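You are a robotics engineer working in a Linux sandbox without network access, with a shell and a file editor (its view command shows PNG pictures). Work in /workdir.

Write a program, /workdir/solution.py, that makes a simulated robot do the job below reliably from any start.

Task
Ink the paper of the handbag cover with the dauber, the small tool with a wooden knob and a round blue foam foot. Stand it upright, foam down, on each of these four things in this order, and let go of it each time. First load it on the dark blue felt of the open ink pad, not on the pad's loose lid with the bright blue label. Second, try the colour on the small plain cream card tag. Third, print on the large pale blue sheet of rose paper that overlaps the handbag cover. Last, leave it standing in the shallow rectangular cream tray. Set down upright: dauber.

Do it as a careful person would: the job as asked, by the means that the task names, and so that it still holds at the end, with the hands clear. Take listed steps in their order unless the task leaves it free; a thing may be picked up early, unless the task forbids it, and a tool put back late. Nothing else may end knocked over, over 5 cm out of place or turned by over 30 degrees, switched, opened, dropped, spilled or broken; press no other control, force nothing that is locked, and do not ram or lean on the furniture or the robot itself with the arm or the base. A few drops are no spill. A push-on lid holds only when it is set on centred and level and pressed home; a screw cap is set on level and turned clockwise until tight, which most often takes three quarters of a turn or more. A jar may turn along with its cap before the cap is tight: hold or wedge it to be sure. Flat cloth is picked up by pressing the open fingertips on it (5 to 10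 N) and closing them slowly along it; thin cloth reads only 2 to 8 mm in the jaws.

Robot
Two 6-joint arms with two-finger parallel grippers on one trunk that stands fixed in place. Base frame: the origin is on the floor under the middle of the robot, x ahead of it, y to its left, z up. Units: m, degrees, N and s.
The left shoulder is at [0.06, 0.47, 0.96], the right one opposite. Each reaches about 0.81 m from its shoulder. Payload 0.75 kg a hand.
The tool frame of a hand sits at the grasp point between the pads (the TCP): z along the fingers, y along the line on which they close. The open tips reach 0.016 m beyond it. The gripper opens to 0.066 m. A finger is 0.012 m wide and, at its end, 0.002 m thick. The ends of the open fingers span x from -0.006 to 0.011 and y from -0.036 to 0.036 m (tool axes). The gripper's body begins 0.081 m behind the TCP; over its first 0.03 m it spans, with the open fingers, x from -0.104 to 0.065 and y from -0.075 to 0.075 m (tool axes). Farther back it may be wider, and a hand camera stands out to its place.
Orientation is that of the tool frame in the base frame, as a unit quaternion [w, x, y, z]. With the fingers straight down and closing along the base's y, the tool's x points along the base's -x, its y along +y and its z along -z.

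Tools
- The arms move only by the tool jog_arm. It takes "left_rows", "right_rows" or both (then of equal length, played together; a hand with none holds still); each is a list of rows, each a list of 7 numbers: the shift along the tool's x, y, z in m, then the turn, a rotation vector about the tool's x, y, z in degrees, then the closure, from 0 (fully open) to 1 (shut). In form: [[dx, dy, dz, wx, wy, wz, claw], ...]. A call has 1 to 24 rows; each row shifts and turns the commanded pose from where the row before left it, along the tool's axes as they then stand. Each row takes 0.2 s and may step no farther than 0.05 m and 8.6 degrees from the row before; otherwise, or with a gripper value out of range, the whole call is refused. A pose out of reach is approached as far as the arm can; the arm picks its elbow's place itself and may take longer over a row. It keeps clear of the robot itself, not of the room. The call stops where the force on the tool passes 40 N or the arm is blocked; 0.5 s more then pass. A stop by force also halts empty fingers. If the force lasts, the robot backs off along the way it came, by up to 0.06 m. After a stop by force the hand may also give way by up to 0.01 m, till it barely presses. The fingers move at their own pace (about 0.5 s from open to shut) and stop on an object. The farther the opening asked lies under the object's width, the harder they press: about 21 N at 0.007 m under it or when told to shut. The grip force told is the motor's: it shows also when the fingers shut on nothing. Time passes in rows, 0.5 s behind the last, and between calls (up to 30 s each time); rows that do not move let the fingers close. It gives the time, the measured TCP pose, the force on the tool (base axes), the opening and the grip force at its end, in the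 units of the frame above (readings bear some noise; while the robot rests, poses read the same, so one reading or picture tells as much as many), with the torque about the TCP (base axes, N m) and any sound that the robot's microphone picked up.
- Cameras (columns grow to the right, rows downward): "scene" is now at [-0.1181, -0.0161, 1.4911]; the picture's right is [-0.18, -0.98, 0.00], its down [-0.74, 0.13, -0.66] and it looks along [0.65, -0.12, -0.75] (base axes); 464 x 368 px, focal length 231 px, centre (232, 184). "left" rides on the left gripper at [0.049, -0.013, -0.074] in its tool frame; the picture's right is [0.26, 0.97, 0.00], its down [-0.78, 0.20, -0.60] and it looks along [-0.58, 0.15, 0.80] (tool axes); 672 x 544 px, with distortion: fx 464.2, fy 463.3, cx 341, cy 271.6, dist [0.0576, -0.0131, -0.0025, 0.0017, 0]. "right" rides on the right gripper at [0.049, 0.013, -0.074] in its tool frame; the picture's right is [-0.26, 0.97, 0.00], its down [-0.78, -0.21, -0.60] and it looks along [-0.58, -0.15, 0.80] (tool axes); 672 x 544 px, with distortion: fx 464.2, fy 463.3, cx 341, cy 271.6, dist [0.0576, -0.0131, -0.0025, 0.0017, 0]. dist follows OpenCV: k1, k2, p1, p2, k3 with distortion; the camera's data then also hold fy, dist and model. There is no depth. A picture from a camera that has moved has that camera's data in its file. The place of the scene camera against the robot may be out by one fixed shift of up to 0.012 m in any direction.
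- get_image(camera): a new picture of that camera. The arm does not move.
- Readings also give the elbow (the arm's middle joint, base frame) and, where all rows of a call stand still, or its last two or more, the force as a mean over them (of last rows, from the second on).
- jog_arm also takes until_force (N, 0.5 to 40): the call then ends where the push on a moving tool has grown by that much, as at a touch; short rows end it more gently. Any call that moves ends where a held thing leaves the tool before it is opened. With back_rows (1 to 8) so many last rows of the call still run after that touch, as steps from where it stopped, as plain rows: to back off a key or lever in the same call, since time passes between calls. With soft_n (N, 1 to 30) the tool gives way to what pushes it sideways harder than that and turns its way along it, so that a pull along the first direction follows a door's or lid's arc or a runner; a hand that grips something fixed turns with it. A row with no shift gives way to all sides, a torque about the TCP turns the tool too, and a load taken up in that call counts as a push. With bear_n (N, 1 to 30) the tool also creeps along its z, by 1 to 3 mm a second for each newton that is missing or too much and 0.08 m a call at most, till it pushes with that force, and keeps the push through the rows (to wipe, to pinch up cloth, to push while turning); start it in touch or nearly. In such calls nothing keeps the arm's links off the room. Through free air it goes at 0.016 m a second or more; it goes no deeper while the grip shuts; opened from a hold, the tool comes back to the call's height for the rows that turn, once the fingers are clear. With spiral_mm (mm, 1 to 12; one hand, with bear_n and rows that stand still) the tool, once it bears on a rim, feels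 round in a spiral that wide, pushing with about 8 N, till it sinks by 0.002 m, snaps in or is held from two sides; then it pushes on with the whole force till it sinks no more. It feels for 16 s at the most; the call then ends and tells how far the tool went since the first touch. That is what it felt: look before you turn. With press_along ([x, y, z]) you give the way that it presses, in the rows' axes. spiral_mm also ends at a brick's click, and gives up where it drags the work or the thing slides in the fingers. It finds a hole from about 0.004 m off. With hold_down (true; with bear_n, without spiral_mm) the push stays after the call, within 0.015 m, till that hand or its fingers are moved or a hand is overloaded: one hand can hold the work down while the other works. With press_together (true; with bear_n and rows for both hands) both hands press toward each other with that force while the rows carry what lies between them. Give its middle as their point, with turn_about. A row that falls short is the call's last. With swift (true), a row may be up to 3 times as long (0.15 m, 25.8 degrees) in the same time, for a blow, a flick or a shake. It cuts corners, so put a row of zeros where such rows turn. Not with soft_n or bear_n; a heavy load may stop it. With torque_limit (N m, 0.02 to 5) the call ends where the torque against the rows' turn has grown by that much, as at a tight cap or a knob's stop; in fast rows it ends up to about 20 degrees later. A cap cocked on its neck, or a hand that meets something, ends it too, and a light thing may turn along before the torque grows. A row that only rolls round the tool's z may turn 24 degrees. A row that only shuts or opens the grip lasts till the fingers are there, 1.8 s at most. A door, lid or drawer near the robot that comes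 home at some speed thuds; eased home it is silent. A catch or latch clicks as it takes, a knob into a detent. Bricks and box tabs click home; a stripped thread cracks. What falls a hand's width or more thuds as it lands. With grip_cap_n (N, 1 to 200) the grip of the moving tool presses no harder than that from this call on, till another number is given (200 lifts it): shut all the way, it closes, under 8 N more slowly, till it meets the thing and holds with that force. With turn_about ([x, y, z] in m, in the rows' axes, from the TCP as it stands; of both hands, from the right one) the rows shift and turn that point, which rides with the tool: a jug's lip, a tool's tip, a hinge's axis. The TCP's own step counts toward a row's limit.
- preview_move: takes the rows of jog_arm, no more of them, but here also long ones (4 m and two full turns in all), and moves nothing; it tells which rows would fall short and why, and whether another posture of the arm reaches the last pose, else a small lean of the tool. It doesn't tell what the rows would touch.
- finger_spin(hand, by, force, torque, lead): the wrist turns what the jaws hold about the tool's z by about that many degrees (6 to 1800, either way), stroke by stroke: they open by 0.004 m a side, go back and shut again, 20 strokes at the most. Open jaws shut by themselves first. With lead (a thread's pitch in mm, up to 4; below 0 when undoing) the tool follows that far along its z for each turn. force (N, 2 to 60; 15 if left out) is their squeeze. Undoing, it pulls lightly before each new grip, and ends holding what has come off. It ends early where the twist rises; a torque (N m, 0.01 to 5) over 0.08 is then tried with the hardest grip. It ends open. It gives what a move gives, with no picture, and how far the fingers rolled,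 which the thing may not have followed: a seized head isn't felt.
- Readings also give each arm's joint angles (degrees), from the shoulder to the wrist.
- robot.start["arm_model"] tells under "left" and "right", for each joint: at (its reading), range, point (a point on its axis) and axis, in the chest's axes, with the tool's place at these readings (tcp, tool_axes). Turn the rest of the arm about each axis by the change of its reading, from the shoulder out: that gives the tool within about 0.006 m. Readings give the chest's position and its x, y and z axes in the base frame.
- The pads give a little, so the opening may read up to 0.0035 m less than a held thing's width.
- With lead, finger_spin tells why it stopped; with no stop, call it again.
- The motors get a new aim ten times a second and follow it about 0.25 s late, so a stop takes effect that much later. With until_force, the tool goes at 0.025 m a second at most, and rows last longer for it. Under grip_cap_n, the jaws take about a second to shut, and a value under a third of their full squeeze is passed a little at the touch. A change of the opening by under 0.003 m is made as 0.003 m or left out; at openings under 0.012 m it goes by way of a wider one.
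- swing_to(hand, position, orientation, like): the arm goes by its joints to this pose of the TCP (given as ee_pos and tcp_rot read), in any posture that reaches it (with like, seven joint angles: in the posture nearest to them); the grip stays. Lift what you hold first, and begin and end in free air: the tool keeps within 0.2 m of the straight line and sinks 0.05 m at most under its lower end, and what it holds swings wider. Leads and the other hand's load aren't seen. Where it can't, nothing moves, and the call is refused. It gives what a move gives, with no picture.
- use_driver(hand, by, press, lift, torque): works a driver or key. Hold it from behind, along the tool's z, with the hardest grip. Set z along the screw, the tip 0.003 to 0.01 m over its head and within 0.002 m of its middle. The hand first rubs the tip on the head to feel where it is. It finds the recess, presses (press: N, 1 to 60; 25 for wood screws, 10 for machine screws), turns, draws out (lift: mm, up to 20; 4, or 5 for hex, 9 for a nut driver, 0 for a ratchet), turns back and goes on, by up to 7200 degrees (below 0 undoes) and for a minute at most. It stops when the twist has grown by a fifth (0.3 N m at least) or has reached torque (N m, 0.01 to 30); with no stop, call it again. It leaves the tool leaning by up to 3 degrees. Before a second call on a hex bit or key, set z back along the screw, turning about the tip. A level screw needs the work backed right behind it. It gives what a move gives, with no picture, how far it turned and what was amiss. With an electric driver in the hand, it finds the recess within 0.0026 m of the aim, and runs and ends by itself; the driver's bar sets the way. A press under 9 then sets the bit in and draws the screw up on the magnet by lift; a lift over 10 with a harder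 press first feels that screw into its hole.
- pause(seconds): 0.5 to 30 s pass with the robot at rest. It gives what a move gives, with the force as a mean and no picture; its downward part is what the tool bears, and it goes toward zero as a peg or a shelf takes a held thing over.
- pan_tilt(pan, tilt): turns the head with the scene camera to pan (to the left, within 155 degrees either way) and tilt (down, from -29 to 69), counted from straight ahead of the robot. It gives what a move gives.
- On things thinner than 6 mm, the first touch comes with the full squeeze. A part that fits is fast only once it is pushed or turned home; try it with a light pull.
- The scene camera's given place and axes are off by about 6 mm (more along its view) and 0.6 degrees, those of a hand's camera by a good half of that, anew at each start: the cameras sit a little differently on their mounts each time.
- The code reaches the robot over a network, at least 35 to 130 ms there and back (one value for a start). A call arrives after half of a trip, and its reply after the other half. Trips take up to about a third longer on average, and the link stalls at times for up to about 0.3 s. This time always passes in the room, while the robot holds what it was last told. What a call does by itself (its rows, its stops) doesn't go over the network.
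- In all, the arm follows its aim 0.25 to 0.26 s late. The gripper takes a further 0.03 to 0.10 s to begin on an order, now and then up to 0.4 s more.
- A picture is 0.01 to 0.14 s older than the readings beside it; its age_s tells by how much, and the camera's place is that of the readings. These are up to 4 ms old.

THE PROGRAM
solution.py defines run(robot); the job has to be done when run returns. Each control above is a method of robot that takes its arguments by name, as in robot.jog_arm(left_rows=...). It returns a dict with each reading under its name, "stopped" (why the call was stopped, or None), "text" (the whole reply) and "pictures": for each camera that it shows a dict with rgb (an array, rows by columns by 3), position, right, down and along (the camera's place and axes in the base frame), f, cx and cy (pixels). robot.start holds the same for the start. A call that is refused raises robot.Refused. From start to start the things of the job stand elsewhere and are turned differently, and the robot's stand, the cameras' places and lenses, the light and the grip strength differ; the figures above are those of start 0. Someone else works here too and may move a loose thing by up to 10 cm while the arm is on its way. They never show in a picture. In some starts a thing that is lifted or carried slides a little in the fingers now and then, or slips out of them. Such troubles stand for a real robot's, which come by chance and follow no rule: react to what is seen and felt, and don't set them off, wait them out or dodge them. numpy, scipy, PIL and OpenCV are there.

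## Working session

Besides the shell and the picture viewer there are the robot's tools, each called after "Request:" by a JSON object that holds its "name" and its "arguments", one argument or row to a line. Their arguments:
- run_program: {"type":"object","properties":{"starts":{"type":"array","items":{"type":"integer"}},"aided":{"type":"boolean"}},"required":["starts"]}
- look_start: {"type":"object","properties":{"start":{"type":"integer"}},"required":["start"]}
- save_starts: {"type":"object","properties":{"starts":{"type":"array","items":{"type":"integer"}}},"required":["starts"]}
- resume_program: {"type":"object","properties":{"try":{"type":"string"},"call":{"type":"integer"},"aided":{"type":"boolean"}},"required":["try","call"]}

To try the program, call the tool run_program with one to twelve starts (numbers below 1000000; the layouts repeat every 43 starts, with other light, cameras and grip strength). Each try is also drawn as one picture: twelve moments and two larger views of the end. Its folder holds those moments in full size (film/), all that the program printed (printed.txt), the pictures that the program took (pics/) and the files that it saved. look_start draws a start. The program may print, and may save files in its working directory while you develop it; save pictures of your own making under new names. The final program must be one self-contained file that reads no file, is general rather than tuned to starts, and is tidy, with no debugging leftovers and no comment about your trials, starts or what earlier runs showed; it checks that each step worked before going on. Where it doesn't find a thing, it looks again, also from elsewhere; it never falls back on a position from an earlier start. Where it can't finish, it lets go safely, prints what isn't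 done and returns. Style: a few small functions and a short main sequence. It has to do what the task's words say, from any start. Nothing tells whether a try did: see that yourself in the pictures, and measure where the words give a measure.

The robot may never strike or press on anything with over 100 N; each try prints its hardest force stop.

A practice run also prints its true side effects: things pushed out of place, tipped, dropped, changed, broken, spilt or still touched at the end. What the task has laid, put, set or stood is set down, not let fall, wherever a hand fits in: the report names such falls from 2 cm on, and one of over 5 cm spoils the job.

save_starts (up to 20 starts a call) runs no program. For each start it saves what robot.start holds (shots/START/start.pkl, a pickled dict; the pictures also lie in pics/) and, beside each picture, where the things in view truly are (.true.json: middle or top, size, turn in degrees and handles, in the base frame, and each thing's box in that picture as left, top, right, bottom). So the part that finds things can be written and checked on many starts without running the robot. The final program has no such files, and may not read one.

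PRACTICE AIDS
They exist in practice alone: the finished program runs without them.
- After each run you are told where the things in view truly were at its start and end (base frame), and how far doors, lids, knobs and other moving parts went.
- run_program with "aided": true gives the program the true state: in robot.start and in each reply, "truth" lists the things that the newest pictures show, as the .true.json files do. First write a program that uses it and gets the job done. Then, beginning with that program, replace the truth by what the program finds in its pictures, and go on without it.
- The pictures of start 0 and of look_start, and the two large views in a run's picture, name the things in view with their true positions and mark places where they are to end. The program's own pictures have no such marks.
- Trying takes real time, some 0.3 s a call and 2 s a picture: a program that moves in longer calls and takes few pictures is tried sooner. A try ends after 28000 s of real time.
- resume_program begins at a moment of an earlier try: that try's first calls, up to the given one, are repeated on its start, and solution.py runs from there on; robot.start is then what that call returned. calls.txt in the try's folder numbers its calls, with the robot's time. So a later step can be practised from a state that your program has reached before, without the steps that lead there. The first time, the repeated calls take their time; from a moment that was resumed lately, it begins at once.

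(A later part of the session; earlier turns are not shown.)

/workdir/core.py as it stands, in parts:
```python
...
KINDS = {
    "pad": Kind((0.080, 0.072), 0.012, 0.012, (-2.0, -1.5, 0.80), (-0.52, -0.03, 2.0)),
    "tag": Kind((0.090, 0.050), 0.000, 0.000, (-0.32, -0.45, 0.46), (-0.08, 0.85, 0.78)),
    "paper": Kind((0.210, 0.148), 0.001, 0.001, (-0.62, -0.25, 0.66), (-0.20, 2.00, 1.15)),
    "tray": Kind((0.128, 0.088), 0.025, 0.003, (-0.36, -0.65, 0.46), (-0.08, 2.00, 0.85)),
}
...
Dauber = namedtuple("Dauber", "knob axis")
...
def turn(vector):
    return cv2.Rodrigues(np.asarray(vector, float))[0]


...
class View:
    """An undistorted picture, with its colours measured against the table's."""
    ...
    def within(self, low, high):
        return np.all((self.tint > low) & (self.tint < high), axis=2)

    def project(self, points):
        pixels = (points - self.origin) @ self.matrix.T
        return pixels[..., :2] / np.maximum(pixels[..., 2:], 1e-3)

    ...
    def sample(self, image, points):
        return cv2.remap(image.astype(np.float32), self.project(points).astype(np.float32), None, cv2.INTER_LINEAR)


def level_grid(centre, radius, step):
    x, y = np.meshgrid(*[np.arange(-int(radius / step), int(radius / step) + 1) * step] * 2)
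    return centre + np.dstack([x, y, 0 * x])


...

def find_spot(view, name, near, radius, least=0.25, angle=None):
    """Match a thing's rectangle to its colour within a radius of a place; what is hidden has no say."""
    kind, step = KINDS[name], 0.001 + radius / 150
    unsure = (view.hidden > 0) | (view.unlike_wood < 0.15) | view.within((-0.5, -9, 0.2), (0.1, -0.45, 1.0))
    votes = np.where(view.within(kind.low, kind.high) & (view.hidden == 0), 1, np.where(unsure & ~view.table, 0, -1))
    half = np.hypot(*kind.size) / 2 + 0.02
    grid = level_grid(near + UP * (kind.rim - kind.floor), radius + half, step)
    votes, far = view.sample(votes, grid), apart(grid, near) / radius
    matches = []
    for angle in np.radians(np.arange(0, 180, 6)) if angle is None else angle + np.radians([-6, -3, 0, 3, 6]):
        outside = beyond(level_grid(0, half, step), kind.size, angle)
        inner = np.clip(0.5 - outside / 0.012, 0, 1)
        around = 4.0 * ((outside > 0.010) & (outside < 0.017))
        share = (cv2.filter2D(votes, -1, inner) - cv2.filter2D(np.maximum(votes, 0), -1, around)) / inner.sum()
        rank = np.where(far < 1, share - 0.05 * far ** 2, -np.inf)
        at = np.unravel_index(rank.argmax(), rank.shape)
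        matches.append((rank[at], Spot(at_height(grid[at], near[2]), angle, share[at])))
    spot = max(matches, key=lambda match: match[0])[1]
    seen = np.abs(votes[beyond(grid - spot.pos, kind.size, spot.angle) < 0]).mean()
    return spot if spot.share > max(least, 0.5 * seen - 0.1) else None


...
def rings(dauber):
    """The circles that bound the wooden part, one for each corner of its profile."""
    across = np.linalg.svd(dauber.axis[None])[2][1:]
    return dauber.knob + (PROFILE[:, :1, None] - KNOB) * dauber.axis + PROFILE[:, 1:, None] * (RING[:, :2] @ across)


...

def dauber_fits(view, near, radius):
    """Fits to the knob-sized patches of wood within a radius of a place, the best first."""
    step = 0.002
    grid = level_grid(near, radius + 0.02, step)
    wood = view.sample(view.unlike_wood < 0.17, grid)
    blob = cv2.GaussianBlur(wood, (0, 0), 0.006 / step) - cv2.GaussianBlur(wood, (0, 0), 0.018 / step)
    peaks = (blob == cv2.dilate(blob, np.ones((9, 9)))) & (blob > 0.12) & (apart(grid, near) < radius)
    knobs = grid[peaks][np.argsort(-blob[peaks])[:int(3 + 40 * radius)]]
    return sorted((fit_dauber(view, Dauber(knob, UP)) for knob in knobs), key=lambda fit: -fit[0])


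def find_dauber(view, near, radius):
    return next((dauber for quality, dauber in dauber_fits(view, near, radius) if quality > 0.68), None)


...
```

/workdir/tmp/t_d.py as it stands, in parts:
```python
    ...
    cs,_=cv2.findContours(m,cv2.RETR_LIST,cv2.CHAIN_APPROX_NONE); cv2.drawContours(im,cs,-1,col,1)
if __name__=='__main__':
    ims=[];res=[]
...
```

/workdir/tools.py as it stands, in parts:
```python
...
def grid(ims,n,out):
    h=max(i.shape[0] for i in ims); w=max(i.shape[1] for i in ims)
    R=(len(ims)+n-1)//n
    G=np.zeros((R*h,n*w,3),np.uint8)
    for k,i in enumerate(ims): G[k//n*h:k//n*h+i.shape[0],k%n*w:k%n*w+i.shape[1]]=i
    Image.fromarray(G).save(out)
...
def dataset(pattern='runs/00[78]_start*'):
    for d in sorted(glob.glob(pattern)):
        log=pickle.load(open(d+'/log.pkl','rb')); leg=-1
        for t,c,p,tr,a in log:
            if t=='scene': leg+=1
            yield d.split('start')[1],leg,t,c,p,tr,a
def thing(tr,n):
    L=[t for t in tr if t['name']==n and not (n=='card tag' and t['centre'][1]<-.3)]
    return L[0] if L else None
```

Request:
{"name": "run_program", "arguments": {
  "starts": [6,8,11,13,14,15,16,17],
  "aided": true
}}

```text
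start 6: the program ran to its end; ended at 154 s after 133 calls; force stops 0; side effects: none; picture: runs/010_start6/film.png
truly, at the start (base frame, m): ink dauber middle [0.561, -0.244, 0.783], turned -3.0 degrees; ink pad middle [0.341, -0.164, 0.756], turned -115.0 degrees; card tag middle [0.286, 0.182, 0.75], turned -155.0 degrees; rose paper middle [0.568, 0.147, 0.751], its own corners [[0.452, 0.203, 0.75], [0.477, 0.057, 0.75], [0.684, 0.092, 0.75], [0.659, 0.238, 0.751]], 100% lying open; scrap tray top [0.295, -0.332, 0.753], turned -83.0 degrees; card tag middle [0.51, -0.65, 0.75], turned -81.0 degrees
truly, at the end (base frame, m): ink dauber middle [0.398, 0.056, 0.783], turned 48.0 degrees; ink pad middle [0.341, -0.164, 0.756], turned -115.0 degrees; card tag middle [0.286, 0.182, 0.75], turned -155.0 degrees; rose paper middle [0.569, 0.147, 0.751], its own corners [[0.453, 0.202, 0.75], [0.478, 0.056, 0.75], [0.685, 0.092, 0.75], [0.66, 0.237, 0.751]], 100% lying open; scrap tray top [0.295, -0.332, 0.753], turned -83.0 degrees; card tag middle [0.515, -0.485, 0.75], turned -84.0 degrees; scrap tray middle [0.295, -0.332, 0.762], turned 5.0 degrees; card tag middle [0.51, -0.65, 0.75], turned -81.0 degrees; eraser middle [0.545, -0.405, 0.756], turned -20.0 degrees; bare handbag cover middle [0.53, 0.676, 0.75], turned -92.0 degrees; bone folder middle [0.485, -0.284, 0.753], turned -76.0 degrees; emery board middle [0.625, 0.456, 0.751], turned -89.0 degrees; bare handbag cover spine middle [0.532, 0.74, 0.75], turned to 0.0 degrees (shut 90.0, open 0.0); green card leaf middle [0.66, -0.522, 0.764], turned to 158.0 degrees (shut 180.0, open 0.0); rubber stamp middle [0.59, -0.325, 0.763], turned -78.0 degrees; handbag cover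 back panel middle [0.569, 0.297, 0.757], turned to -7.8 degrees (shut 90.0, open 0.0)
truly, parts that move: bare handbag cover spine turns from 90 (shut) to 0 (open) degrees: 0 at the start, 0 to 0 on the way, 0 at the end; handbag cover back panel turns from 90 (shut) to 0 (open) degrees: -7.8 at the start, -7.8 to -7.8 on the way, -7.8 at the end; bare handbag cover back panel turns from 90 (shut) to 0 (open) degrees: 0 at the start, 0 to 0 on the way, 0 at the end; handbag cover spine turns from 90 (shut) to 0 (open) degrees: -0.4 at the start, -0.4 to -0.3 on the way, -0.3 at the end; green card leaf turns from 180 (shut) to 0 (open) degrees: 158 at the start, 158 to 158 on the way, 158 at the end; brayer roller turns from 0 (shut) to 360 (open) degrees: 0 at the start, 0 to 0 on the way, 0 at the end; yellow card leaf turns from 180 (shut) to 0 (open) degrees: 158 at the start, 158 to 158 on the way, 158 at the end
On the way to the tray: the dauber is not where it was
Not done: tray
pad:1(6 -3 39) tag:1(-2 7 33) paper:1(0 8 33) t 153.7

start 8: the program ran to its end; ended at 137 s after 121 calls; force stops 0; side effects: none; picture: runs/010_start8/film.png
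truly, at the start (base frame, m): ink dauber middle [0.595, -0.269, 0.783], turned 168.0 degrees; ink pad middle [0.346, -0.033, 0.756], turned 64.0 degrees; card tag middle [0.367, 0.125, 0.75], turned -94.0 degrees; rose paper middle [0.568, 0.097, 0.751], its own corners [[0.452, 0.153, 0.75], [0.477, 0.007, 0.75], [0.684, 0.042, 0.75], [0.659, 0.188, 0.751]], 100% lying open; scrap tray top [0.252, -0.206, 0.753], turned -173.0 degrees; card tag middle [0.51, -0.7, 0.75], turned -81.0 degrees; handbag cover middle [0.591, 0.125, 0.75], turned -80.0 degrees; handbag cover spine middle [0.58, 0.188, 0.751], turned to -0.4 degrees (shut 90.0, open 0.0); handbag cover back panel middle [0.569, 0.247, 0.757], turned to -7.8 degrees (shut 90.0, open 0.0); handbag cover top strip middle [0.56, 0.3, 0.758], turned to 97.9 degrees (shut 90.0, open 0.0); card tag middle [0.515, -0.535, 0.75], turned -84.0 degrees; scrap tray middle [0.252, -0.206, 0.762], turned -85.0 degrees; brayer middle [0.547, -0.14, 0.753], turned -78.0 degrees; brayer roller middle [0.597, -0.129, 0.761], turned to 0.0 degrees (shut 0.0, open 360.0); yellow card leaf middle [0.665, -0.697, 0.764], turned to 158.0 degrees (shut 180.0, open 0.0); folded card middle [0.665, -0.7, 0.75], turned -95.0 degrees
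truly, at the end (base frame, m): ink dauber middle [0.249, -0.196, 0.787], turned -158.0 degrees; ink pad middle [0.346, -0.033, 0.756], turned 64.0 degrees; card tag middle [0.368, 0.126, 0.75], turned -94.0 degrees; rose paper middle [0.568, 0.098, 0.751], its own corners [[0.453, 0.153, 0.75], [0.477, 0.007, 0.75], [0.684, 0.042, 0.75], [0.66, 0.188, 0.751]], 100% lying open; scrap tray top [0.252, -0.206, 0.753], turned -173.0 degrees; card tag middle [0.515, -0.535, 0.75], turned -84.0 degrees; eraser middle [0.545, -0.455, 0.756], turned -20.0 degrees; bare handbag cover middle [0.53, 0.626, 0.75], turned -92.0 degrees; bone folder middle [0.485, -0.334, 0.753], turned -76.0 degrees; card tag middle [0.51, -0.7, 0.75], turned -81.0 degrees; bare handbag cover spine middle [0.532, 0.69, 0.75], turned to 0.0 degrees (shut 90.0, open 0.0); rubber stamp middle [0.59, -0.375, 0.763], turned -78.0 degrees; green card leaf middle [0.66, -0.572, 0.764], turned to 158.0 degrees (shut 180.0, open 0.0); emery board middle [0.625, 0.406, 0.751], turned -89.0 degrees; bare handbag cover back panel middle [0.534, 0.75, 0.75], turned to 0.0 degrees (shut 90.0, open 0.0); folded card middle [0.66, -0.575, 0.75], turned -87.0 degrees
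truly, parts that move: handbag cover spine turns from 90 (shut) to 0 (open) degrees: -0.4 at the start, -0.4 to -0.4 on the way, -0.4 at the end; handbag cover back panel turns from 90 (shut) to 0 (open) degrees: -7.8 at the start, -7.8 to -7.8 on the way, -7.8 at the end; handbag cover top strip turns from 90 (shut) to 0 (open) degrees: 97.9 at the start, 97.9 to 97.9 on the way, 97.9 at the end; brayer roller turns from 0 (shut) to 360 (open) degrees: 0 at the start, 0 to 0 on the way, 0 at the end; yellow card leaf turns from 180 (shut) to 0 (open) degrees: 158 at the start, 158 to 158 on the way, 158 at the end; bare handbag cover spine turns from 90 (shut) to 0 (open) degrees: 0 at the start, 0 to 0 on the way, 0 at the end; bare handbag cover back panel turns from 90 (shut) to 0 (open) degrees: 0 at the start, 0 to 0 on the way, 0 at the end; bare handbag cover top strip turns from 90 (shut) to 0 (open) degrees: 0 at the start, 0 to 0 on the way, 0 at the end
Done
pad:1(-7 1 39) tag:1(-1 -3 33) paper:1(-5 4 33) tray:1(-3 10 25) t 136.7

start 11: the program ran to its end; ended at 175 s after 151 calls; force stops 0; side effects: none; picture: runs/010_start11/film.png
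truly, at the start (base frame, m): ink dauber middle [0.549, -0.228, 0.783], turned -45.0 degrees; ink pad middle [0.359, 0.039, 0.756], turned -94.0 degrees; card tag middle [0.395, 0.221, 0.75], turned -149.0 degrees; rose paper middle [0.568, 0.147, 0.751], its own corners [[0.452, 0.203, 0.75], [0.477, 0.057, 0.75], [0.684, 0.092, 0.75], [0.659, 0.238, 0.751]], 100% lying open; scrap tray top [0.363, -0.27, 0.753], turned -131.0 degrees; card tag middle [0.51, -0.65, 0.75], turned -81.0 degrees; handbag cover middle [0.591, 0.175, 0.75], turned -80.0 degrees; handbag cover spine middle [0.58, 0.238, 0.751], turned to -0.4 degrees (shut 90.0, open 0.0); brayer middle [0.547, -0.09, 0.753], turned -78.0 degrees; card tag middle [0.515, -0.485, 0.75], turned -84.0 degrees; handbag cover back panel middle [0.569, 0.297, 0.757], turned to -7.8 degrees (shut 90.0, open 0.0); brayer roller middle [0.597, -0.079, 0.761], turned to 0.0 degrees (shut 0.0, open 360.0); yellow card leaf middle [0.665, -0.647, 0.764], turned to 158.0 degrees (shut 180.0, open 0.0); folded card middle [0.665, -0.65, 0.75], turned -95.0 degrees; pencil middle [0.657, -0.065, 0.754], turned -62.0 degrees; scrap tray middle [0.363, -0.27, 0.762], turned -43.0 degrees
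truly, at the end (base frame, m): ink dauber middle [0.364, -0.268, 0.787], turned 19.0 degrees; ink pad middle [0.359, 0.039, 0.756], turned -94.0 degrees; card tag middle [0.396, 0.221, 0.75], turned -149.0 degrees; rose paper middle [0.569, 0.148, 0.751], its own corners [[0.453, 0.203, 0.75], [0.477, 0.057, 0.75], [0.684, 0.092, 0.75], [0.66, 0.238, 0.751]], 100% lying open; scrap tray top [0.363, -0.27, 0.753], turned -131.0 degrees; card tag middle [0.515, -0.485, 0.75], turned -84.0 degrees; card tag middle [0.51, -0.65, 0.75], turned -81.0 degrees; eraser middle [0.545, -0.405, 0.756], turned -20.0 degrees; bare handbag cover middle [0.53, 0.676, 0.75], turned -92.0 degrees; scrap tray middle [0.363, -0.27, 0.762], turned -43.0 degrees; bone folder middle [0.485, -0.284, 0.753], turned -76.0 degrees; emery board middle [0.625, 0.456, 0.751], turned -89.0 degrees; bare handbag cover spine middle [0.532, 0.74, 0.75], turned to 0.0 degrees (shut 90.0, open 0.0); green card leaf middle [0.66, -0.522, 0.764], turned to 158.0 degrees (shut 180.0, open 0.0); rubber stamp middle [0.59, -0.325, 0.763], turned -78.0 degrees; folded card middle [0.66, -0.525, 0.75], turned -87.0 degrees
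truly, parts that move: handbag cover spine turns from 90 (shut) to 0 (open) degrees: -0.4 at the start, -0.4 to -0.4 on the way, -0.4 at the end; handbag cover back panel turns from 90 (shut) to 0 (open) degrees: -7.8 at the start, -7.8 to -7.8 on the way, -7.8 at the end; brayer roller turns from 0 (shut) to 360 (open) degrees: 0 at the start, 0 to 0 on the way, 0 at the end; yellow card leaf turns from 180 (shut) to 0 (open) degrees: 158 at the start, 158 to 158 on the way, 158 at the end; bare handbag cover spine turns from 90 (shut) to 0 (open) degrees: 0 at the start, 0 to 0 on the way, 0 at the end; bare handbag cover back panel turns from 90 (shut) to 0 (open) degrees: 0 at the start, 0 to 0 on the way, 0 at the end; green card leaf turns from 180 (shut) to 0 (open) degrees: 158 at the start, 158 to 158 on the way, 158 at the end
Done
pad:1(0 -2 39) tag:1(-5 2 33) paper:1(-10 5 33) tray:1(1 2 25) t 174.6

start 13: the program ran to its end; ended at 173 s after 149 calls; force stops 0; side effects: none; picture: runs/010_start13/film.png
truly, at the start (base frame, m): ink dauber middle [0.61, -0.263, 0.783], turned 6.0 degrees; ink pad middle [0.431, -0.043, 0.756], turned -116.0 degrees; card tag middle [0.447, 0.146, 0.75], turned -37.0 degrees; rose paper middle [0.618, 0.097, 0.751], its own corners [[0.502, 0.153, 0.75], [0.527, 0.007, 0.75], [0.734, 0.042, 0.75], [0.709, 0.188, 0.751]], 100% lying open; scrap tray top [0.358, -0.274, 0.753], turned -1.0 degrees; scrap tray middle [0.358, -0.274, 0.762], turned 87.0 degrees; bone folder middle [0.535, -0.334, 0.753], turned -76.0 degrees; brayer middle [0.597, -0.14, 0.753], turned -78.0 degrees; handbag cover middle [0.641, 0.125, 0.75], turned -80.0 degrees; handbag cover spine middle [0.63, 0.188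, 0.751], turned to -0.4 degrees (shut 90.0, open 0.0); brayer roller middle [0.647, -0.129, 0.761], turned to 0.0 degrees (shut 0.0, open 360.0); handbag cover back panel middle [0.619, 0.247, 0.757], turned to -7.8 degrees (shut 90.0, open 0.0); rubber stamp middle [0.64, -0.375, 0.763], turned -78.0 degrees; eraser middle [0.595, -0.455, 0.756], turned -20.0 degrees
truly, at the end (base frame, m): ink dauber middle [0.357, 0.03, 0.783], turned 27.0 degrees; ink pad middle [0.431, -0.043, 0.756], turned -116.0 degrees; card tag middle [0.447, 0.146, 0.75], turned -37.0 degrees; rose paper middle [0.618, 0.097, 0.751], its own corners [[0.502, 0.153, 0.75], [0.527, 0.007, 0.75], [0.734, 0.042, 0.75], [0.709, 0.188, 0.751]], 100% lying open; scrap tray top [0.358, -0.274, 0.753], turned -1.0 degrees; card tag middle [0.565, -0.535, 0.75], turned -84.0 degrees; scrap tray middle [0.358, -0.274, 0.762], turned 87.0 degrees; eraser middle [0.595, -0.455, 0.756], turned -20.0 degrees; bare handbag cover middle [0.58, 0.626, 0.75], turned -92.0 degrees; bone folder middle [0.535, -0.334, 0.753], turned -76.0 degrees; card tag middle [0.56, -0.7, 0.75], turned -81.0 degrees; bare handbag cover spine middle [0.582, 0.69, 0.75], turned to 0.0 degrees (shut 90.0, open 0.0); rubber stamp middle [0.64, -0.375, 0.763], turned -78.0 degrees; bare handbag cover back panel middle [0.584, 0.75, 0.75], turned to 0.0 degrees (shut 90.0, open 0.0); green card leaf middle [0.71, -0.572, 0.764], turned to 158.0 degrees (shut 180.0, open 0.0); rubber stamp middle [0.705, -0.395, 0.763], turned -98.0 degrees
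truly, parts that move: handbag cover spine turns from 90 (shut) to 0 (open) degrees: -0.4 at the start, -0.4 to -0.3 on the way, -0.3 at the end; brayer roller turns from 0 (shut) to 360 (open) degrees: 0 at the start, 0 to 0 on the way, 0 at the end; handbag cover back panel turns from 90 (shut) to 0 (open) degrees: -7.8 at the start, -7.9 to -7.8 on the way, -7.9 at the end; green card leaf turns from 180 (shut) to 0 (open) degrees: 158 at the start, 158 to 158 on the way, 158 at the end; bare handbag cover spine turns from 90 (shut) to 0 (open) degrees: 0 at the start, 0 to 0 on the way, 0 at the end; bare handbag cover back panel turns from 90 (shut) to 0 (open) degrees: 0 at the start, 0 to 0 on the way, 0 at the end; yellow card leaf turns from 180 (shut) to 0 (open) degrees: 158 at the start, 158 to 158 on the way, 158 at the end; handbag cover top strip turns from 90 (shut) to 0 (open) degrees: 97.9 at the start, 97.9 to 97.9 on the way, 97.9 at the end
On the way to the tray: the dauber is not where it was
Not done: tray
pad:1(3 -3 39) tag:1(5 2 33) paper:1(-9 4 33) t 172.9

start 14: the program ran to its end; ended at 41 s after 28 calls; force stops 0; side effects: dauber is still touched; picture: runs/010_start14/film.png
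truly, at the start (base frame, m): ink dauber middle [0.66, -0.131, 0.783], turned 115.0 degrees; ink pad middle [0.412, 0.039, 0.756], turned -81.0 degrees; card tag middle [0.482, 0.218, 0.75], turned -111.0 degrees; rose paper middle [0.668, 0.247, 0.751], its own corners [[0.552, 0.303, 0.75], [0.577, 0.157, 0.75], [0.784, 0.192, 0.75], [0.759, 0.338, 0.751]], 100% lying open; scrap tray top [0.342, -0.25, 0.753], turned 163.0 degrees; card tag middle [0.61, -0.55, 0.75], turned -81.0 degrees
truly, at the end (base frame, m): ink dauber middle [0.358, -0.521, 0.984], turned 118.0 degrees; ink pad middle [0.412, 0.039, 0.756], turned -81.0 degrees; card tag middle [0.482, 0.218, 0.75], turned -111.0 degrees; rose paper middle [0.668, 0.247, 0.751], its own corners [[0.552, 0.303, 0.75], [0.577, 0.157, 0.75], [0.784, 0.192, 0.75], [0.759, 0.338, 0.751]], 100% lying open; scrap tray top [0.342, -0.25, 0.753], turned 163.0 degrees; card tag middle [0.61, -0.55, 0.75], turned -81.0 degrees; scrap tray middle [0.342, -0.25, 0.762], turned -109.0 degrees; card tag middle [0.615, -0.385, 0.75], turned -84.0 degrees; handbag cover back panel middle [0.669, 0.397, 0.757], turned to -7.8 degrees (shut 90.0, open 0.0); eraser middle [0.645, -0.305, 0.756], turned -20.0 degrees; emery board middle [0.725, 0.556, 0.751], turned -89.0 degrees; handbag cover spine middle [0.68, 0.338, 0.751], turned to -0.4 degrees (shut 90.0, open 0.0); bare handbag cover middle [0.63, 0.776, 0.75], turned -92.0 degrees
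truly, parts that move: handbag cover back panel turns from 90 (shut) to 0 (open) degrees: -7.8 at the start, -7.8 to -7.8 on the way, -7.8 at the end; handbag cover spine turns from 90 (shut) to 0 (open) degrees: -0.4 at the start, -0.4 to -0.4 on the way, -0.4 at the end; green card leaf turns from 180 (shut) to 0 (open) degrees: 158 at the start, 158 to 158 on the way, 158 at the end; yellow card leaf turns from 180 (shut) to 0 (open) degrees: 158 at the start, 158 to 158 on the way, 158 at the end; brayer roller turns from 0 (shut) to 360 (open) degrees: 0 at the start, 0 to 0 on the way, 0 at the end
On the way to the pad: the pad is not under the dauber
Not done: pad, tag, paper, tray
 t 40.5

start 15: the program ran to its end; ended at 41 s after 29 calls; force stops 0; side effects: dauber is still touched; picture: runs/010_start15/film.png
truly, at the start (base frame, m): ink dauber middle [0.67, -0.178, 0.783], turned -80.0 degrees; ink pad middle [0.412, 0.037, 0.756], turned 159.0 degrees; card tag middle [0.271, 0.181, 0.75], turned 0.0 degrees; rose paper middle [0.618, 0.197, 0.751], its own corners [[0.502, 0.253, 0.75], [0.527, 0.107, 0.75], [0.734, 0.142, 0.75], [0.709, 0.288, 0.751]], 100% lying open; scrap tray top [0.319, -0.132, 0.753], turned -24.0 degrees; card tag middle [0.56, -0.6, 0.75], turned -81.0 degrees; scrap tray middle [0.319, -0.132, 0.762], turned 64.0 degrees; card tag middle [0.565, -0.435, 0.75], turned -84.0 degrees; brayer middle [0.597, -0.04, 0.753], turned -78.0 degrees; handbag cover middle [0.641, 0.225, 0.75], turned -80.0 degrees
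truly, at the end (base frame, m): ink dauber middle [0.363, -0.524, 0.987], turned -71.0 degrees; ink pad middle [0.412, 0.037, 0.756], turned 159.0 degrees; card tag middle [0.271, 0.181, 0.75], turned 0.0 degrees; rose paper middle [0.618, 0.197, 0.751], its own corners [[0.502, 0.253, 0.75], [0.527, 0.107, 0.75], [0.734, 0.142, 0.75], [0.709, 0.288, 0.751]], 100% lying open; scrap tray top [0.319, -0.132, 0.753], turned -24.0 degrees; card tag middle [0.56, -0.6, 0.75], turned -81.0 degrees; card tag middle [0.565, -0.435, 0.75], turned -84.0 degrees; eraser middle [0.595, -0.355, 0.756], turned -20.0 degrees; bare handbag cover middle [0.58, 0.726, 0.75], turned -92.0 degrees; handbag cover back panel middle [0.619, 0.347, 0.757], turned to -7.8 degrees (shut 90.0, open 0.0); emery board middle [0.675, 0.506, 0.751], turned -89.0 degrees; bone folder middle [0.535, -0.234, 0.753], turned -76.0 degrees; green card leaf middle [0.71, -0.472, 0.764], turned to 158.0 degrees (shut 180.0, open 0.0); folded card middle [0.71, -0.475, 0.75], turned -87.0 degrees; bare handbag cover spine middle [0.582, 0.79, 0.75], turned to 0.0 degrees (shut 90.0, open 0.0); yellow card leaf middle [0.715, -0.597, 0.764], turned to 158.0 degrees (shut 180.0, open 0.0)
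truly, parts that move: handbag cover back panel turns from 90 (shut) to 0 (open) degrees: -7.8 at the start, -7.8 to -7.8 on the way, -7.8 at the end; bare handbag cover spine turns from 90 (shut) to 0 (open) degrees: 0 at the start, 0 to 0 on the way, 0 at the end; handbag cover spine turns from 90 (shut) to 0 (open) degrees: -0.4 at the start, -0.4 to -0.4 on the way, -0.4 at the end; green card leaf turns from 180 (shut) to 0 (open) degrees: 158 at the start, 158 to 158 on the way, 158 at the end; yellow card leaf turns from 180 (shut) to 0 (open) degrees: 158 at the start, 158 to 158 on the way, 158 at the end; brayer roller turns from 0 (shut) to 360 (open) degrees: 0 at the start, 0 to 0 on the way, 0 at the end
On the way to the pad: the pad is not under the dauber
Not done: pad, tag, paper, tray
 t 40.5

start 16: the program ran to its end; ended at 39 s after 28 calls; force stops 0; side effects: dauber is still touched; picture: runs/010_start16/film.png
truly, at the start (base frame, m): ink dauber middle [0.678, -0.256, 0.783], turned 7.0 degrees; ink pad middle [0.379, -0.043, 0.756], turned -170.0 degrees; card tag middle [0.448, 0.154, 0.75], turned 139.0 degrees; rose paper middle [0.618, 0.147, 0.751], its own corners [[0.502, 0.203, 0.75], [0.527, 0.057, 0.75], [0.734, 0.092, 0.75], [0.709, 0.238, 0.751]], 100% lying open; scrap tray top [0.416, -0.324, 0.753], turned -179.0 degrees; scrap tray middle [0.416, -0.324, 0.762], turned -91.0 degrees; handbag cover middle [0.641, 0.175, 0.75], turned -80.0 degrees; handbag cover spine middle [0.63, 0.238, 0.751], turned to -0.4 degrees (shut 90.0, open 0.0); brayer middle [0.597, -0.09, 0.753], turned -78.0 degrees; handbag cover back panel middle [0.619, 0.297, 0.757], turned to -7.8 degrees (shut 90.0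, open 0.0); bone folder middle [0.535, -0.284, 0.753], turned -76.0 degrees; brayer roller middle [0.647, -0.079, 0.761], turned to 0.0 degrees (shut 0.0, open 360.0)
truly, at the end (base frame, m): ink dauber middle [0.354, -0.521, 0.984], turned 21.0 degrees; ink pad middle [0.379, -0.043, 0.756], turned -170.0 degrees; card tag middle [0.448, 0.154, 0.75], turned 139.0 degrees; rose paper middle [0.618, 0.147, 0.751], its own corners [[0.502, 0.203, 0.75], [0.527, 0.057, 0.75], [0.734, 0.092, 0.75], [0.709, 0.238, 0.751]], 100% lying open; scrap tray top [0.416, -0.324, 0.753], turned -179.0 degrees; scrap tray middle [0.416, -0.324, 0.762], turned -91.0 degrees; card tag middle [0.565, -0.485, 0.75], turned -84.0 degrees; card tag middle [0.56, -0.65, 0.75], turned -81.0 degrees; eraser middle [0.595, -0.405, 0.756], turned -20.0 degrees; bare handbag cover middle [0.58, 0.676, 0.75], turned -92.0 degrees; bone folder middle [0.535, -0.284, 0.753], turned -76.0 degrees; bare handbag cover spine middle [0.582, 0.74, 0.75], turned to 0.0 degrees (shut 90.0, open 0.0); emery board middle [0.675, 0.456, 0.751], turned -89.0 degrees; rubber stamp middle [0.64, -0.325, 0.763], turned -78.0 degrees; handbag cover back panel middle [0.619, 0.297, 0.757], turned to -7.8 degrees (shut 90.0, open 0.0); green card leaf middle [0.71, -0.522, 0.764], turned to 158.0 degrees (shut 180.0, open 0.0)
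truly, parts that move: handbag cover spine turns from 90 (shut) to 0 (open) degrees: -0.4 at the start, -0.4 to -0.4 on the way, -0.4 at the end; handbag cover back panel turns from 90 (shut) to 0 (open) degrees: -7.8 at the start, -7.8 to -7.8 on the way, -7.8 at the end; brayer roller turns from 0 (shut) to 360 (open) degrees: 0 at the start, 0 to 0 on the way, 0 at the end; bare handbag cover spine turns from 90 (shut) to 0 (open) degrees: 0 at the start, 0 to 0 on the way, 0 at the end; bare handbag cover back panel turns from 90 (shut) to 0 (open) degrees: 0 at the start, 0 to 0 on the way, 0 at the end; green card leaf turns from 180 (shut) to 0 (open) degrees: 158 at the start, 158 to 158 on the way, 158 at the end
On the way to the pad: the pad is not under the dauber
Not done: pad, tag, paper, tray
 t 38.8

start 17: the program ran to its end; ended at 142 s after 116 calls; force stops 0; side effects: none; picture: runs/010_start17/film.png
truly, at the start (base frame, m): ink dauber middle [0.649, -0.256, 0.783], turned 134.0 degrees; ink pad middle [0.291, -0.022, 0.756], turned -101.0 degrees; card tag middle [0.296, 0.139, 0.75], turned -67.0 degrees; rose paper middle [0.568, 0.147, 0.751], its own corners [[0.452, 0.203, 0.75], [0.477, 0.057, 0.75], [0.684, 0.092, 0.75], [0.659, 0.238, 0.751]], 100% lying open; scrap tray top [0.298, -0.188, 0.753], turned -77.0 degrees; scrap tray middle [0.298, -0.188, 0.762], turned 11.0 degrees; bone folder middle [0.485, -0.284, 0.753], turned -76.0 degrees; handbag cover middle [0.591, 0.175, 0.75], turned -80.0 degrees; rubber stamp middle [0.59, -0.325, 0.763], turned -78.0 degrees; handbag cover spine middle [0.58, 0.238, 0.751], turned to -0.4 degrees (shut 90.0, open 0.0); brayer middle [0.547, -0.09, 0.753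], turned -78.0 degrees; eraser middle [0.545, -0.405, 0.756], turned -20.0 degrees; handbag cover back panel middle [0.569, 0.297, 0.757], turned to -7.8 degrees (shut 90.0, open 0.0); handbag cover flap middle [0.565, 0.322, 0.75], turned to 90.3 degrees (shut 90.0, open 0.0); brayer roller middle [0.597, -0.079, 0.761], turned to 0.0 degrees (shut 0.0, open 360.0); handbag cover top strip middle [0.56, 0.35, 0.758], turned to 97.9 degrees (shut 90.0, open 0.0)
truly, at the end (base frame, m): ink dauber middle [0.296, -0.185, 0.787], turned -170.0 degrees; ink pad middle [0.291, -0.022, 0.756], turned -101.0 degrees; card tag middle [0.296, 0.139, 0.75], turned -67.0 degrees; rose paper middle [0.568, 0.147, 0.751], its own corners [[0.452, 0.202, 0.75], [0.478, 0.056, 0.75], [0.684, 0.093, 0.75], [0.659, 0.238, 0.751]], 100% lying open; scrap tray top [0.298, -0.188, 0.753], turned -77.0 degrees; card tag middle [0.515, -0.485, 0.75], turned -84.0 degrees; card tag middle [0.51, -0.65, 0.75], turned -81.0 degrees; eraser middle [0.545, -0.405, 0.756], turned -20.0 degrees; bare handbag cover middle [0.53, 0.676, 0.75], turned -92.0 degrees; bone folder middle [0.485, -0.284, 0.753], turned -76.0 degrees; bare handbag cover spine middle [0.532, 0.74, 0.75], turned to 0.0 degrees (shut 90.0, open 0.0); green card leaf middle [0.66, -0.522, 0.764], turned to 158.0 degrees (shut 180.0, open 0.0); rubber stamp middle [0.59, -0.325, 0.763], turned -78.0 degrees; handbag cover back panel middle [0.569, 0.297, 0.757], turned to -7.9 degrees (shut 90.0, open 0.0); yellow card leaf middle [0.665, -0.647, 0.764], turned to 158.0 degrees (shut 180.0, open 0.0); scrap tray middle [0.298, -0.188, 0.762], turned 11.0 degrees
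truly, parts that move: handbag cover spine turns from 90 (shut) to 0 (open) degrees: -0.4 at the start, -0.4 to -0.3 on the way, -0.3 at the end; handbag cover back panel turns from 90 (shut) to 0 (open) degrees: -7.8 at the start, -7.9 to -7.8 on the way, -7.9 at the end; handbag cover flap turns from 90 (shut) to 0 (open) degrees: 90.3 at the start, 90.3 to 90.3 on the way, 90.3 at the end; brayer roller turns from 0 (shut) to 360 (open) degrees: 0 at the start, 0 to 0 on the way, 0 at the end; handbag cover top strip turns from 90 (shut) to 0 (open) degrees: 97.9 at the start, 97.9 to 97.9 on the way, 97.9 at the end; bare handbag cover spine turns from 90 (shut) to 0 (open) degrees: 0 at the start, 0 to 0 on the way, 0 at the end; bare handbag cover back panel turns from 90 (shut) to 0 (open) degrees: 0 at the start, 0 to 0 on the way, 0 at the end; green card leaf turns from 180 (shut) to 0 (open) degrees: 158 at the start, 158 to 158 on the way, 158 at the end
Done
pad:1(7 -3 39) tag:1(-1 4 33) paper:1(14 22 33) tray:1(-2 3 25) t 141.6
```

```bash
cd /workdir
cat > show.py <<'E'
import sys,pickle,numpy as np,cv2
from tools import grid
import core as C
from types import SimpleNamespace as NS
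def load(run): return pickle.load(open(f'/workdir/runs/{run}/log.pkl','rb'))
def view(e):
    c,p,tr,a,L=e
    return C.View(p,NS(pos=a[0],axes=a[1],width=a[2],holding=lambda:a[3]) if a else None)
def und(p):
    K=np.array([[p['f'],0,p['cx']],[0,p.get('fy',p['f']),p['cy']],[0,0,1]])
    return cv2.undistort(p['rgb'],K,np.array(p.get('dist',[0.]*5)))
def box(im,v,name,pos,ang,col):
    k=C.KINDS[name]; c,s=np.cos(ang),np.sin(ang); z=k.size
    P=np.array([[i*z[0]/2*c-j*z[1]/2*s,i*z[0]/2*s+j*z[1]/2*c,k.rim-k.floor] for i,j in((1,1),(1,-1),(-1,-1),(-1,1))])+pos
    cv2.polylines(im,[v.project(P).astype(np.int32)],True,col,2)
def daub(im,v,d,col):
    m=np.zeros(im.shape[:2],np.uint8); R=C.rings(C.Dauber(*d))
    for k in range(len(R)-1): cv2.fillConvexPoly(m,cv2.convexHull(v.project(R[k:k+2].reshape(-1,3)).astype(np.int32)),1)
    cv2.drawContours(im,cv2.findContours(m,cv2.RETR_LIST,cv2.CHAIN_APPROX_NONE)[0],-1,col,1)
def draw(e,label='',scale=.6):
    v=view(e); im=und(e[1])
    for n,ar,r in e[4]:
        if n=='find_spot' and r: box(im,v,ar[0],r[0],r[1],(255,0,0))
        if n=='dauber_fits' and r: daub(im,v,r[0][1],(255,0,0)); label+=' %.2f'%r[0][0]
    im=cv2.resize(im,None,fx=scale,fy=scale,interpolation=cv2.INTER_AREA) if e[0]!='scene' else im
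    cv2.putText(im,label,(6,18),0,.55,(255,255,255),1); return im
if __name__=='__main__':
    ims=[]
    for a in sys.argv[1:]:
        run,idx=a.split(':'); L=load(run)
        for i in map(int,idx.split(',')): ims.append(draw(L[i],f'{run[4:]} #{i%len(L)}'))
    grid(ims,4,'/workdir/tmp/a.png')
E
for s in 6 13; do tail -12 runs/010_start$s/out.txt | cut -c1-150; done; for s in 14 15 16; do grep find_spot runs/010_start$s/out.txt | tail -3; done; python show.py 010_start6:-1 010_start13:-1 010_start14:-2,-1 010_start15:-2,-1 010_start16:-2,-1
```

```text
 142.0    left move (360 520 1000) at (358 517 999) err (-2 -3 -1) F [-9.3 -7.1 -5.9] w 0.0499 [-0.2 -0.3 -0.4  0.3  2.6  1.3]
 142.0 >> pick  right 35
 143.2    right grip 0.050 at (361 -523 999) err  F [-1.6 -0.1  0.9] w 0.0504 
 146.3    right move (381 -12 920) at (380 -13 915) err (-1 -1 -5) F [-10.5 -13.5  -1.9] w 0.0504 [-0.2 -0.1 -0.4  0.2  2.   1.8]
 147.3    right move (381 -12 880) at (378 -13 874) err (-3 -1 -6) F [3.4 2.2 7. ] w 0.0504 [-0.2  0.4 -0.2  0.2  2.   1.8]
 147.3 PIC 24 right true dauber ('(398 56 783)', 0)
 147.3    dauber_fits  (395 50 790) 0.150 -> [0.782 [(396 53 806) (-12 -44 999)]] [0.762 [(396 53 805) (-18 -46 999)]]
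 148.7    right move (390 28 843) at (392 32 849) err (3 4 6) F [-10.3 -14.2   4.2] w 0.0504 [-0.3  0.5 -0.2  0.2  2.   0.6]
 148.7 PIC 25 right true dauber ('(398 56 783)', 0)
 148.7    dauber_fits  (396 53 806) 0.150 -> [0.462 [(395 59 807) (-49 143 988)]] [-0.001 [(453 12 809) (48 -66 997)]]
 150.1    right move (392 32 920) at (393 34 909) err (1 1 -11) F [-1.  -0.2 -8.9] w 0.0504 [-0.3  0.5 -0.2  0.2  3.4  0.2]
 153.7    right move (360 -520 1000) at (360 -517 1000) err (-0 3 0) F [-8.6  6.1 -4.2] w 0.0504 [-0.3  0.1 -0.2  0.8  3.4  0.5]
 161.1    left move (360 520 1000) at (358 517 999) err (-2 -3 -1) F [-10.3  -7.9  -6.1] w 0.0502 [-0.2 -0.1 -0.7  0.7  2.7  1.1]
 161.1 >> pick  right 35
 162.3    right grip 0.050 at (361 -524 1002) err  F [-1.7  1.2 -0.2] w 0.0502 
 165.5    right move (354 -30 920) at (355 -31 917) err (1 -0 -3) F [ -9.4 -11.1  -1.8] w 0.0502 [-0.3  0.1 -0.4  0.3  2.5  1.2]
 166.5    right move (354 -30 888) at (349 -32 884) err (-4 -2 -4) F [2.6 1.6 6.7] w 0.0502 [-0.3  0.1  0.2  0.3  2.5  1.2]
 166.5 PIC 33 right true dauber ('(357 30 783)', 0)
 166.5    dauber_fits  (364 32 797) 0.150 -> [0.787 [(359 30 811) (12 7 1000)]] [0.750 [(359 30 810) (15 -67 998)]]
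 167.9    right move (355 5 847) at (354 6 848) err (-1 2 0) F [ -7.9 -11.6   3.1] w 0.0502 [-0.1  0.2  0.2  0.3  2.5  0.8]
 167.9 PIC 34 right true dauber ('(357 30 783)', 0)
 167.9    dauber_fits  (359 30 811) 0.150 -> [0.502 [(359 38 817) (34 148 988)]]
 169.5    right move (354 6 920) at (354 8 920) err (0 2 0) F [ 1.5  0.7 -8.3] w 0.0502 [-0.1  0.2  0.2  0.3  2.6  0.6]
 172.9    right move (360 -520 1000) at (358 -520 1000) err (-2 0 0) F [-8.7  6.6 -4.9] w 0.0502 [-0.1 -0.2  0.2  0.2  2.6  1. ]
  32.1    find_spot  pad (416 40 762) 0.140 -> [(408 29 762) 0.942 0.351]
  34.0    find_spot  pad (408 29 762) 0.015 -1 0.942 -> [(410 34 762) 0.942 0.008]
  35.2    find_spot  pad (410 34 762) 0.015 -1 0.942 -> None
  11.9    find_spot  tray (300 0 753) 0.520 -> [(322 -138 753) 1.152 0.949]
  33.9    find_spot  pad (421 27 762) 0.140 -> [(409 21 762) 1.780 0.368]
  35.6    find_spot  pad (409 21 762) 0.015 -1 1.780 -> None
  31.7    find_spot  pad (389 -40 762) 0.140 -> [(382 -56 762) 1.047 0.362]
  33.2    find_spot  pad (382 -56 762) 0.015 -1 1.047 -> [(384 -52 762) 1.100 0.008]
  34.3    find_spot  pad (384 -52 762) 0.015 -1 1.100 -> None
```

View /workdir/tmp/a.png

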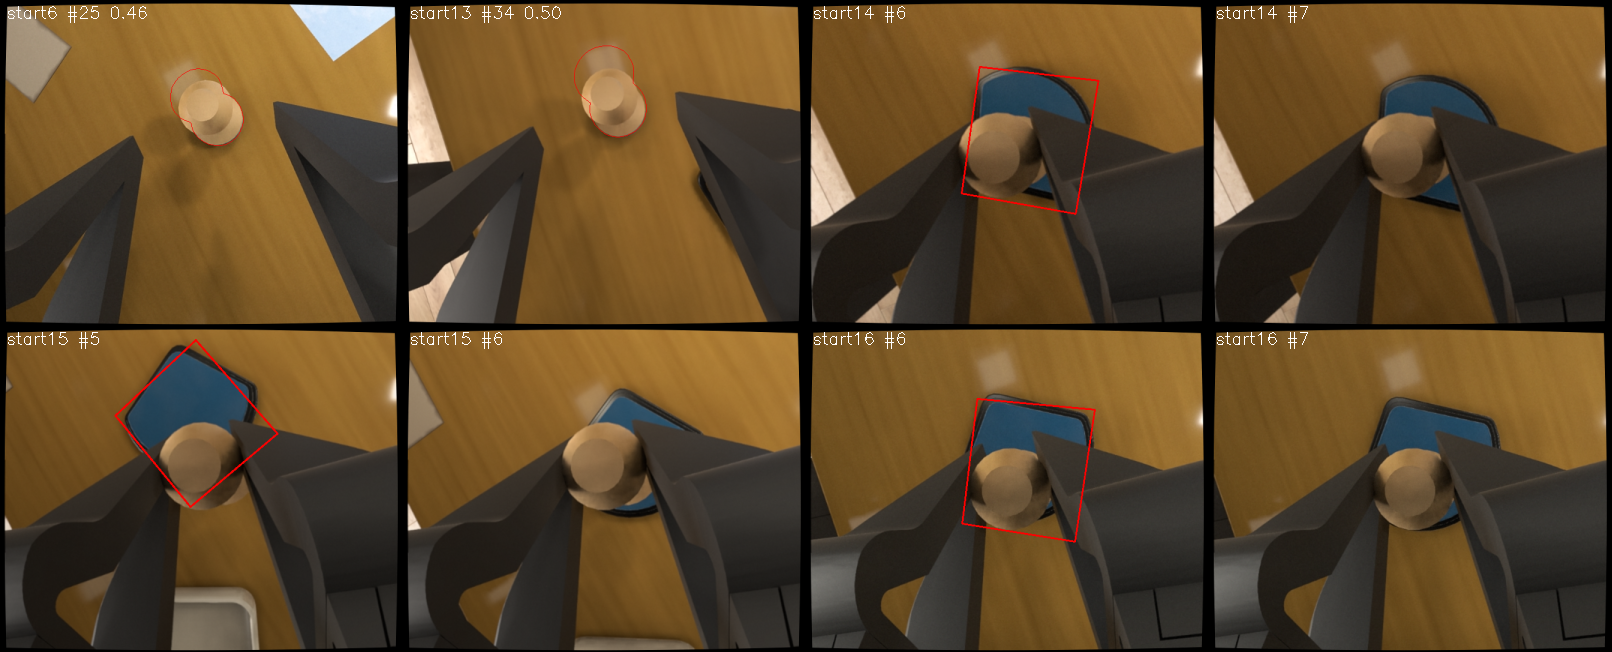

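```bash
cd /workdir; cat > tmp/fan.py <<'E'
import sys; sys.path.insert(0,'/workdir')
from tools import *
import core as C
from types import SimpleNamespace as NS
S=[];ims=[]
for s,leg,tag,c,p,tr,a in dataset():
    if (leg,tag) not in((1,'hover'),): continue
    v=C.View(p); t=thing(tr,'ink pad'); d=thing(tr,'ink dauber')
    D=C.find_dauber(v,np.array(d['centre'])+[0,0,.02],.03); sole=D.knob-C.KNOB*D.axis
    c0=np.array(t['centre'])-d['centre']+sole; c0[2]=sole[2]
    g=C.level_grid(0,.07,.0005)@C.turn(C.UP*np.radians(t['yaw'])).T+c0
    k=C.KINDS['pad']; m=v.sample(v.within(k.low,k.high),g)>.5
    n,lab,st,_=cv2.connectedComponentsWithStats(m.astype(np.uint8)); m=lab==1+st[1:,4].argmax()
    P=C.level_grid(0,.07,.0005)[m][:,:2]; P0=(P.max(0)+P.min(0))/2
    S.append([((P-P0)@[np.cos(x),np.sin(x)]).max() for x in np.radians(np.arange(0,360,15))])
    from show import und
    ims.append(v.sample(und(p),g).astype(np.uint8))
print(np.round(np.median(S,0)*1000,1),np.round(np.std(S,0)*1000,1)); grid(ims,5,'tmp/a.png')
E
python tmp/fan.py
```

```text
[42.2 41.8 40.4 38.9 38.1 37.4 37.  37.5 38.2 39.2 40.2 41.5 42.2 41.3
 37.6 31.8 33.7 36.4 37.  36.1 33.2 32.2 37.6 40.7] [0.6 0.7 0.6 0.6 0.5 0.3 0.3 0.5 0.4 0.5 0.8 0.8 0.6 1.2 1.8 1.3 1.2 0.7
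 0.3 0.5 0.8 1.  1.1 0.8]
```

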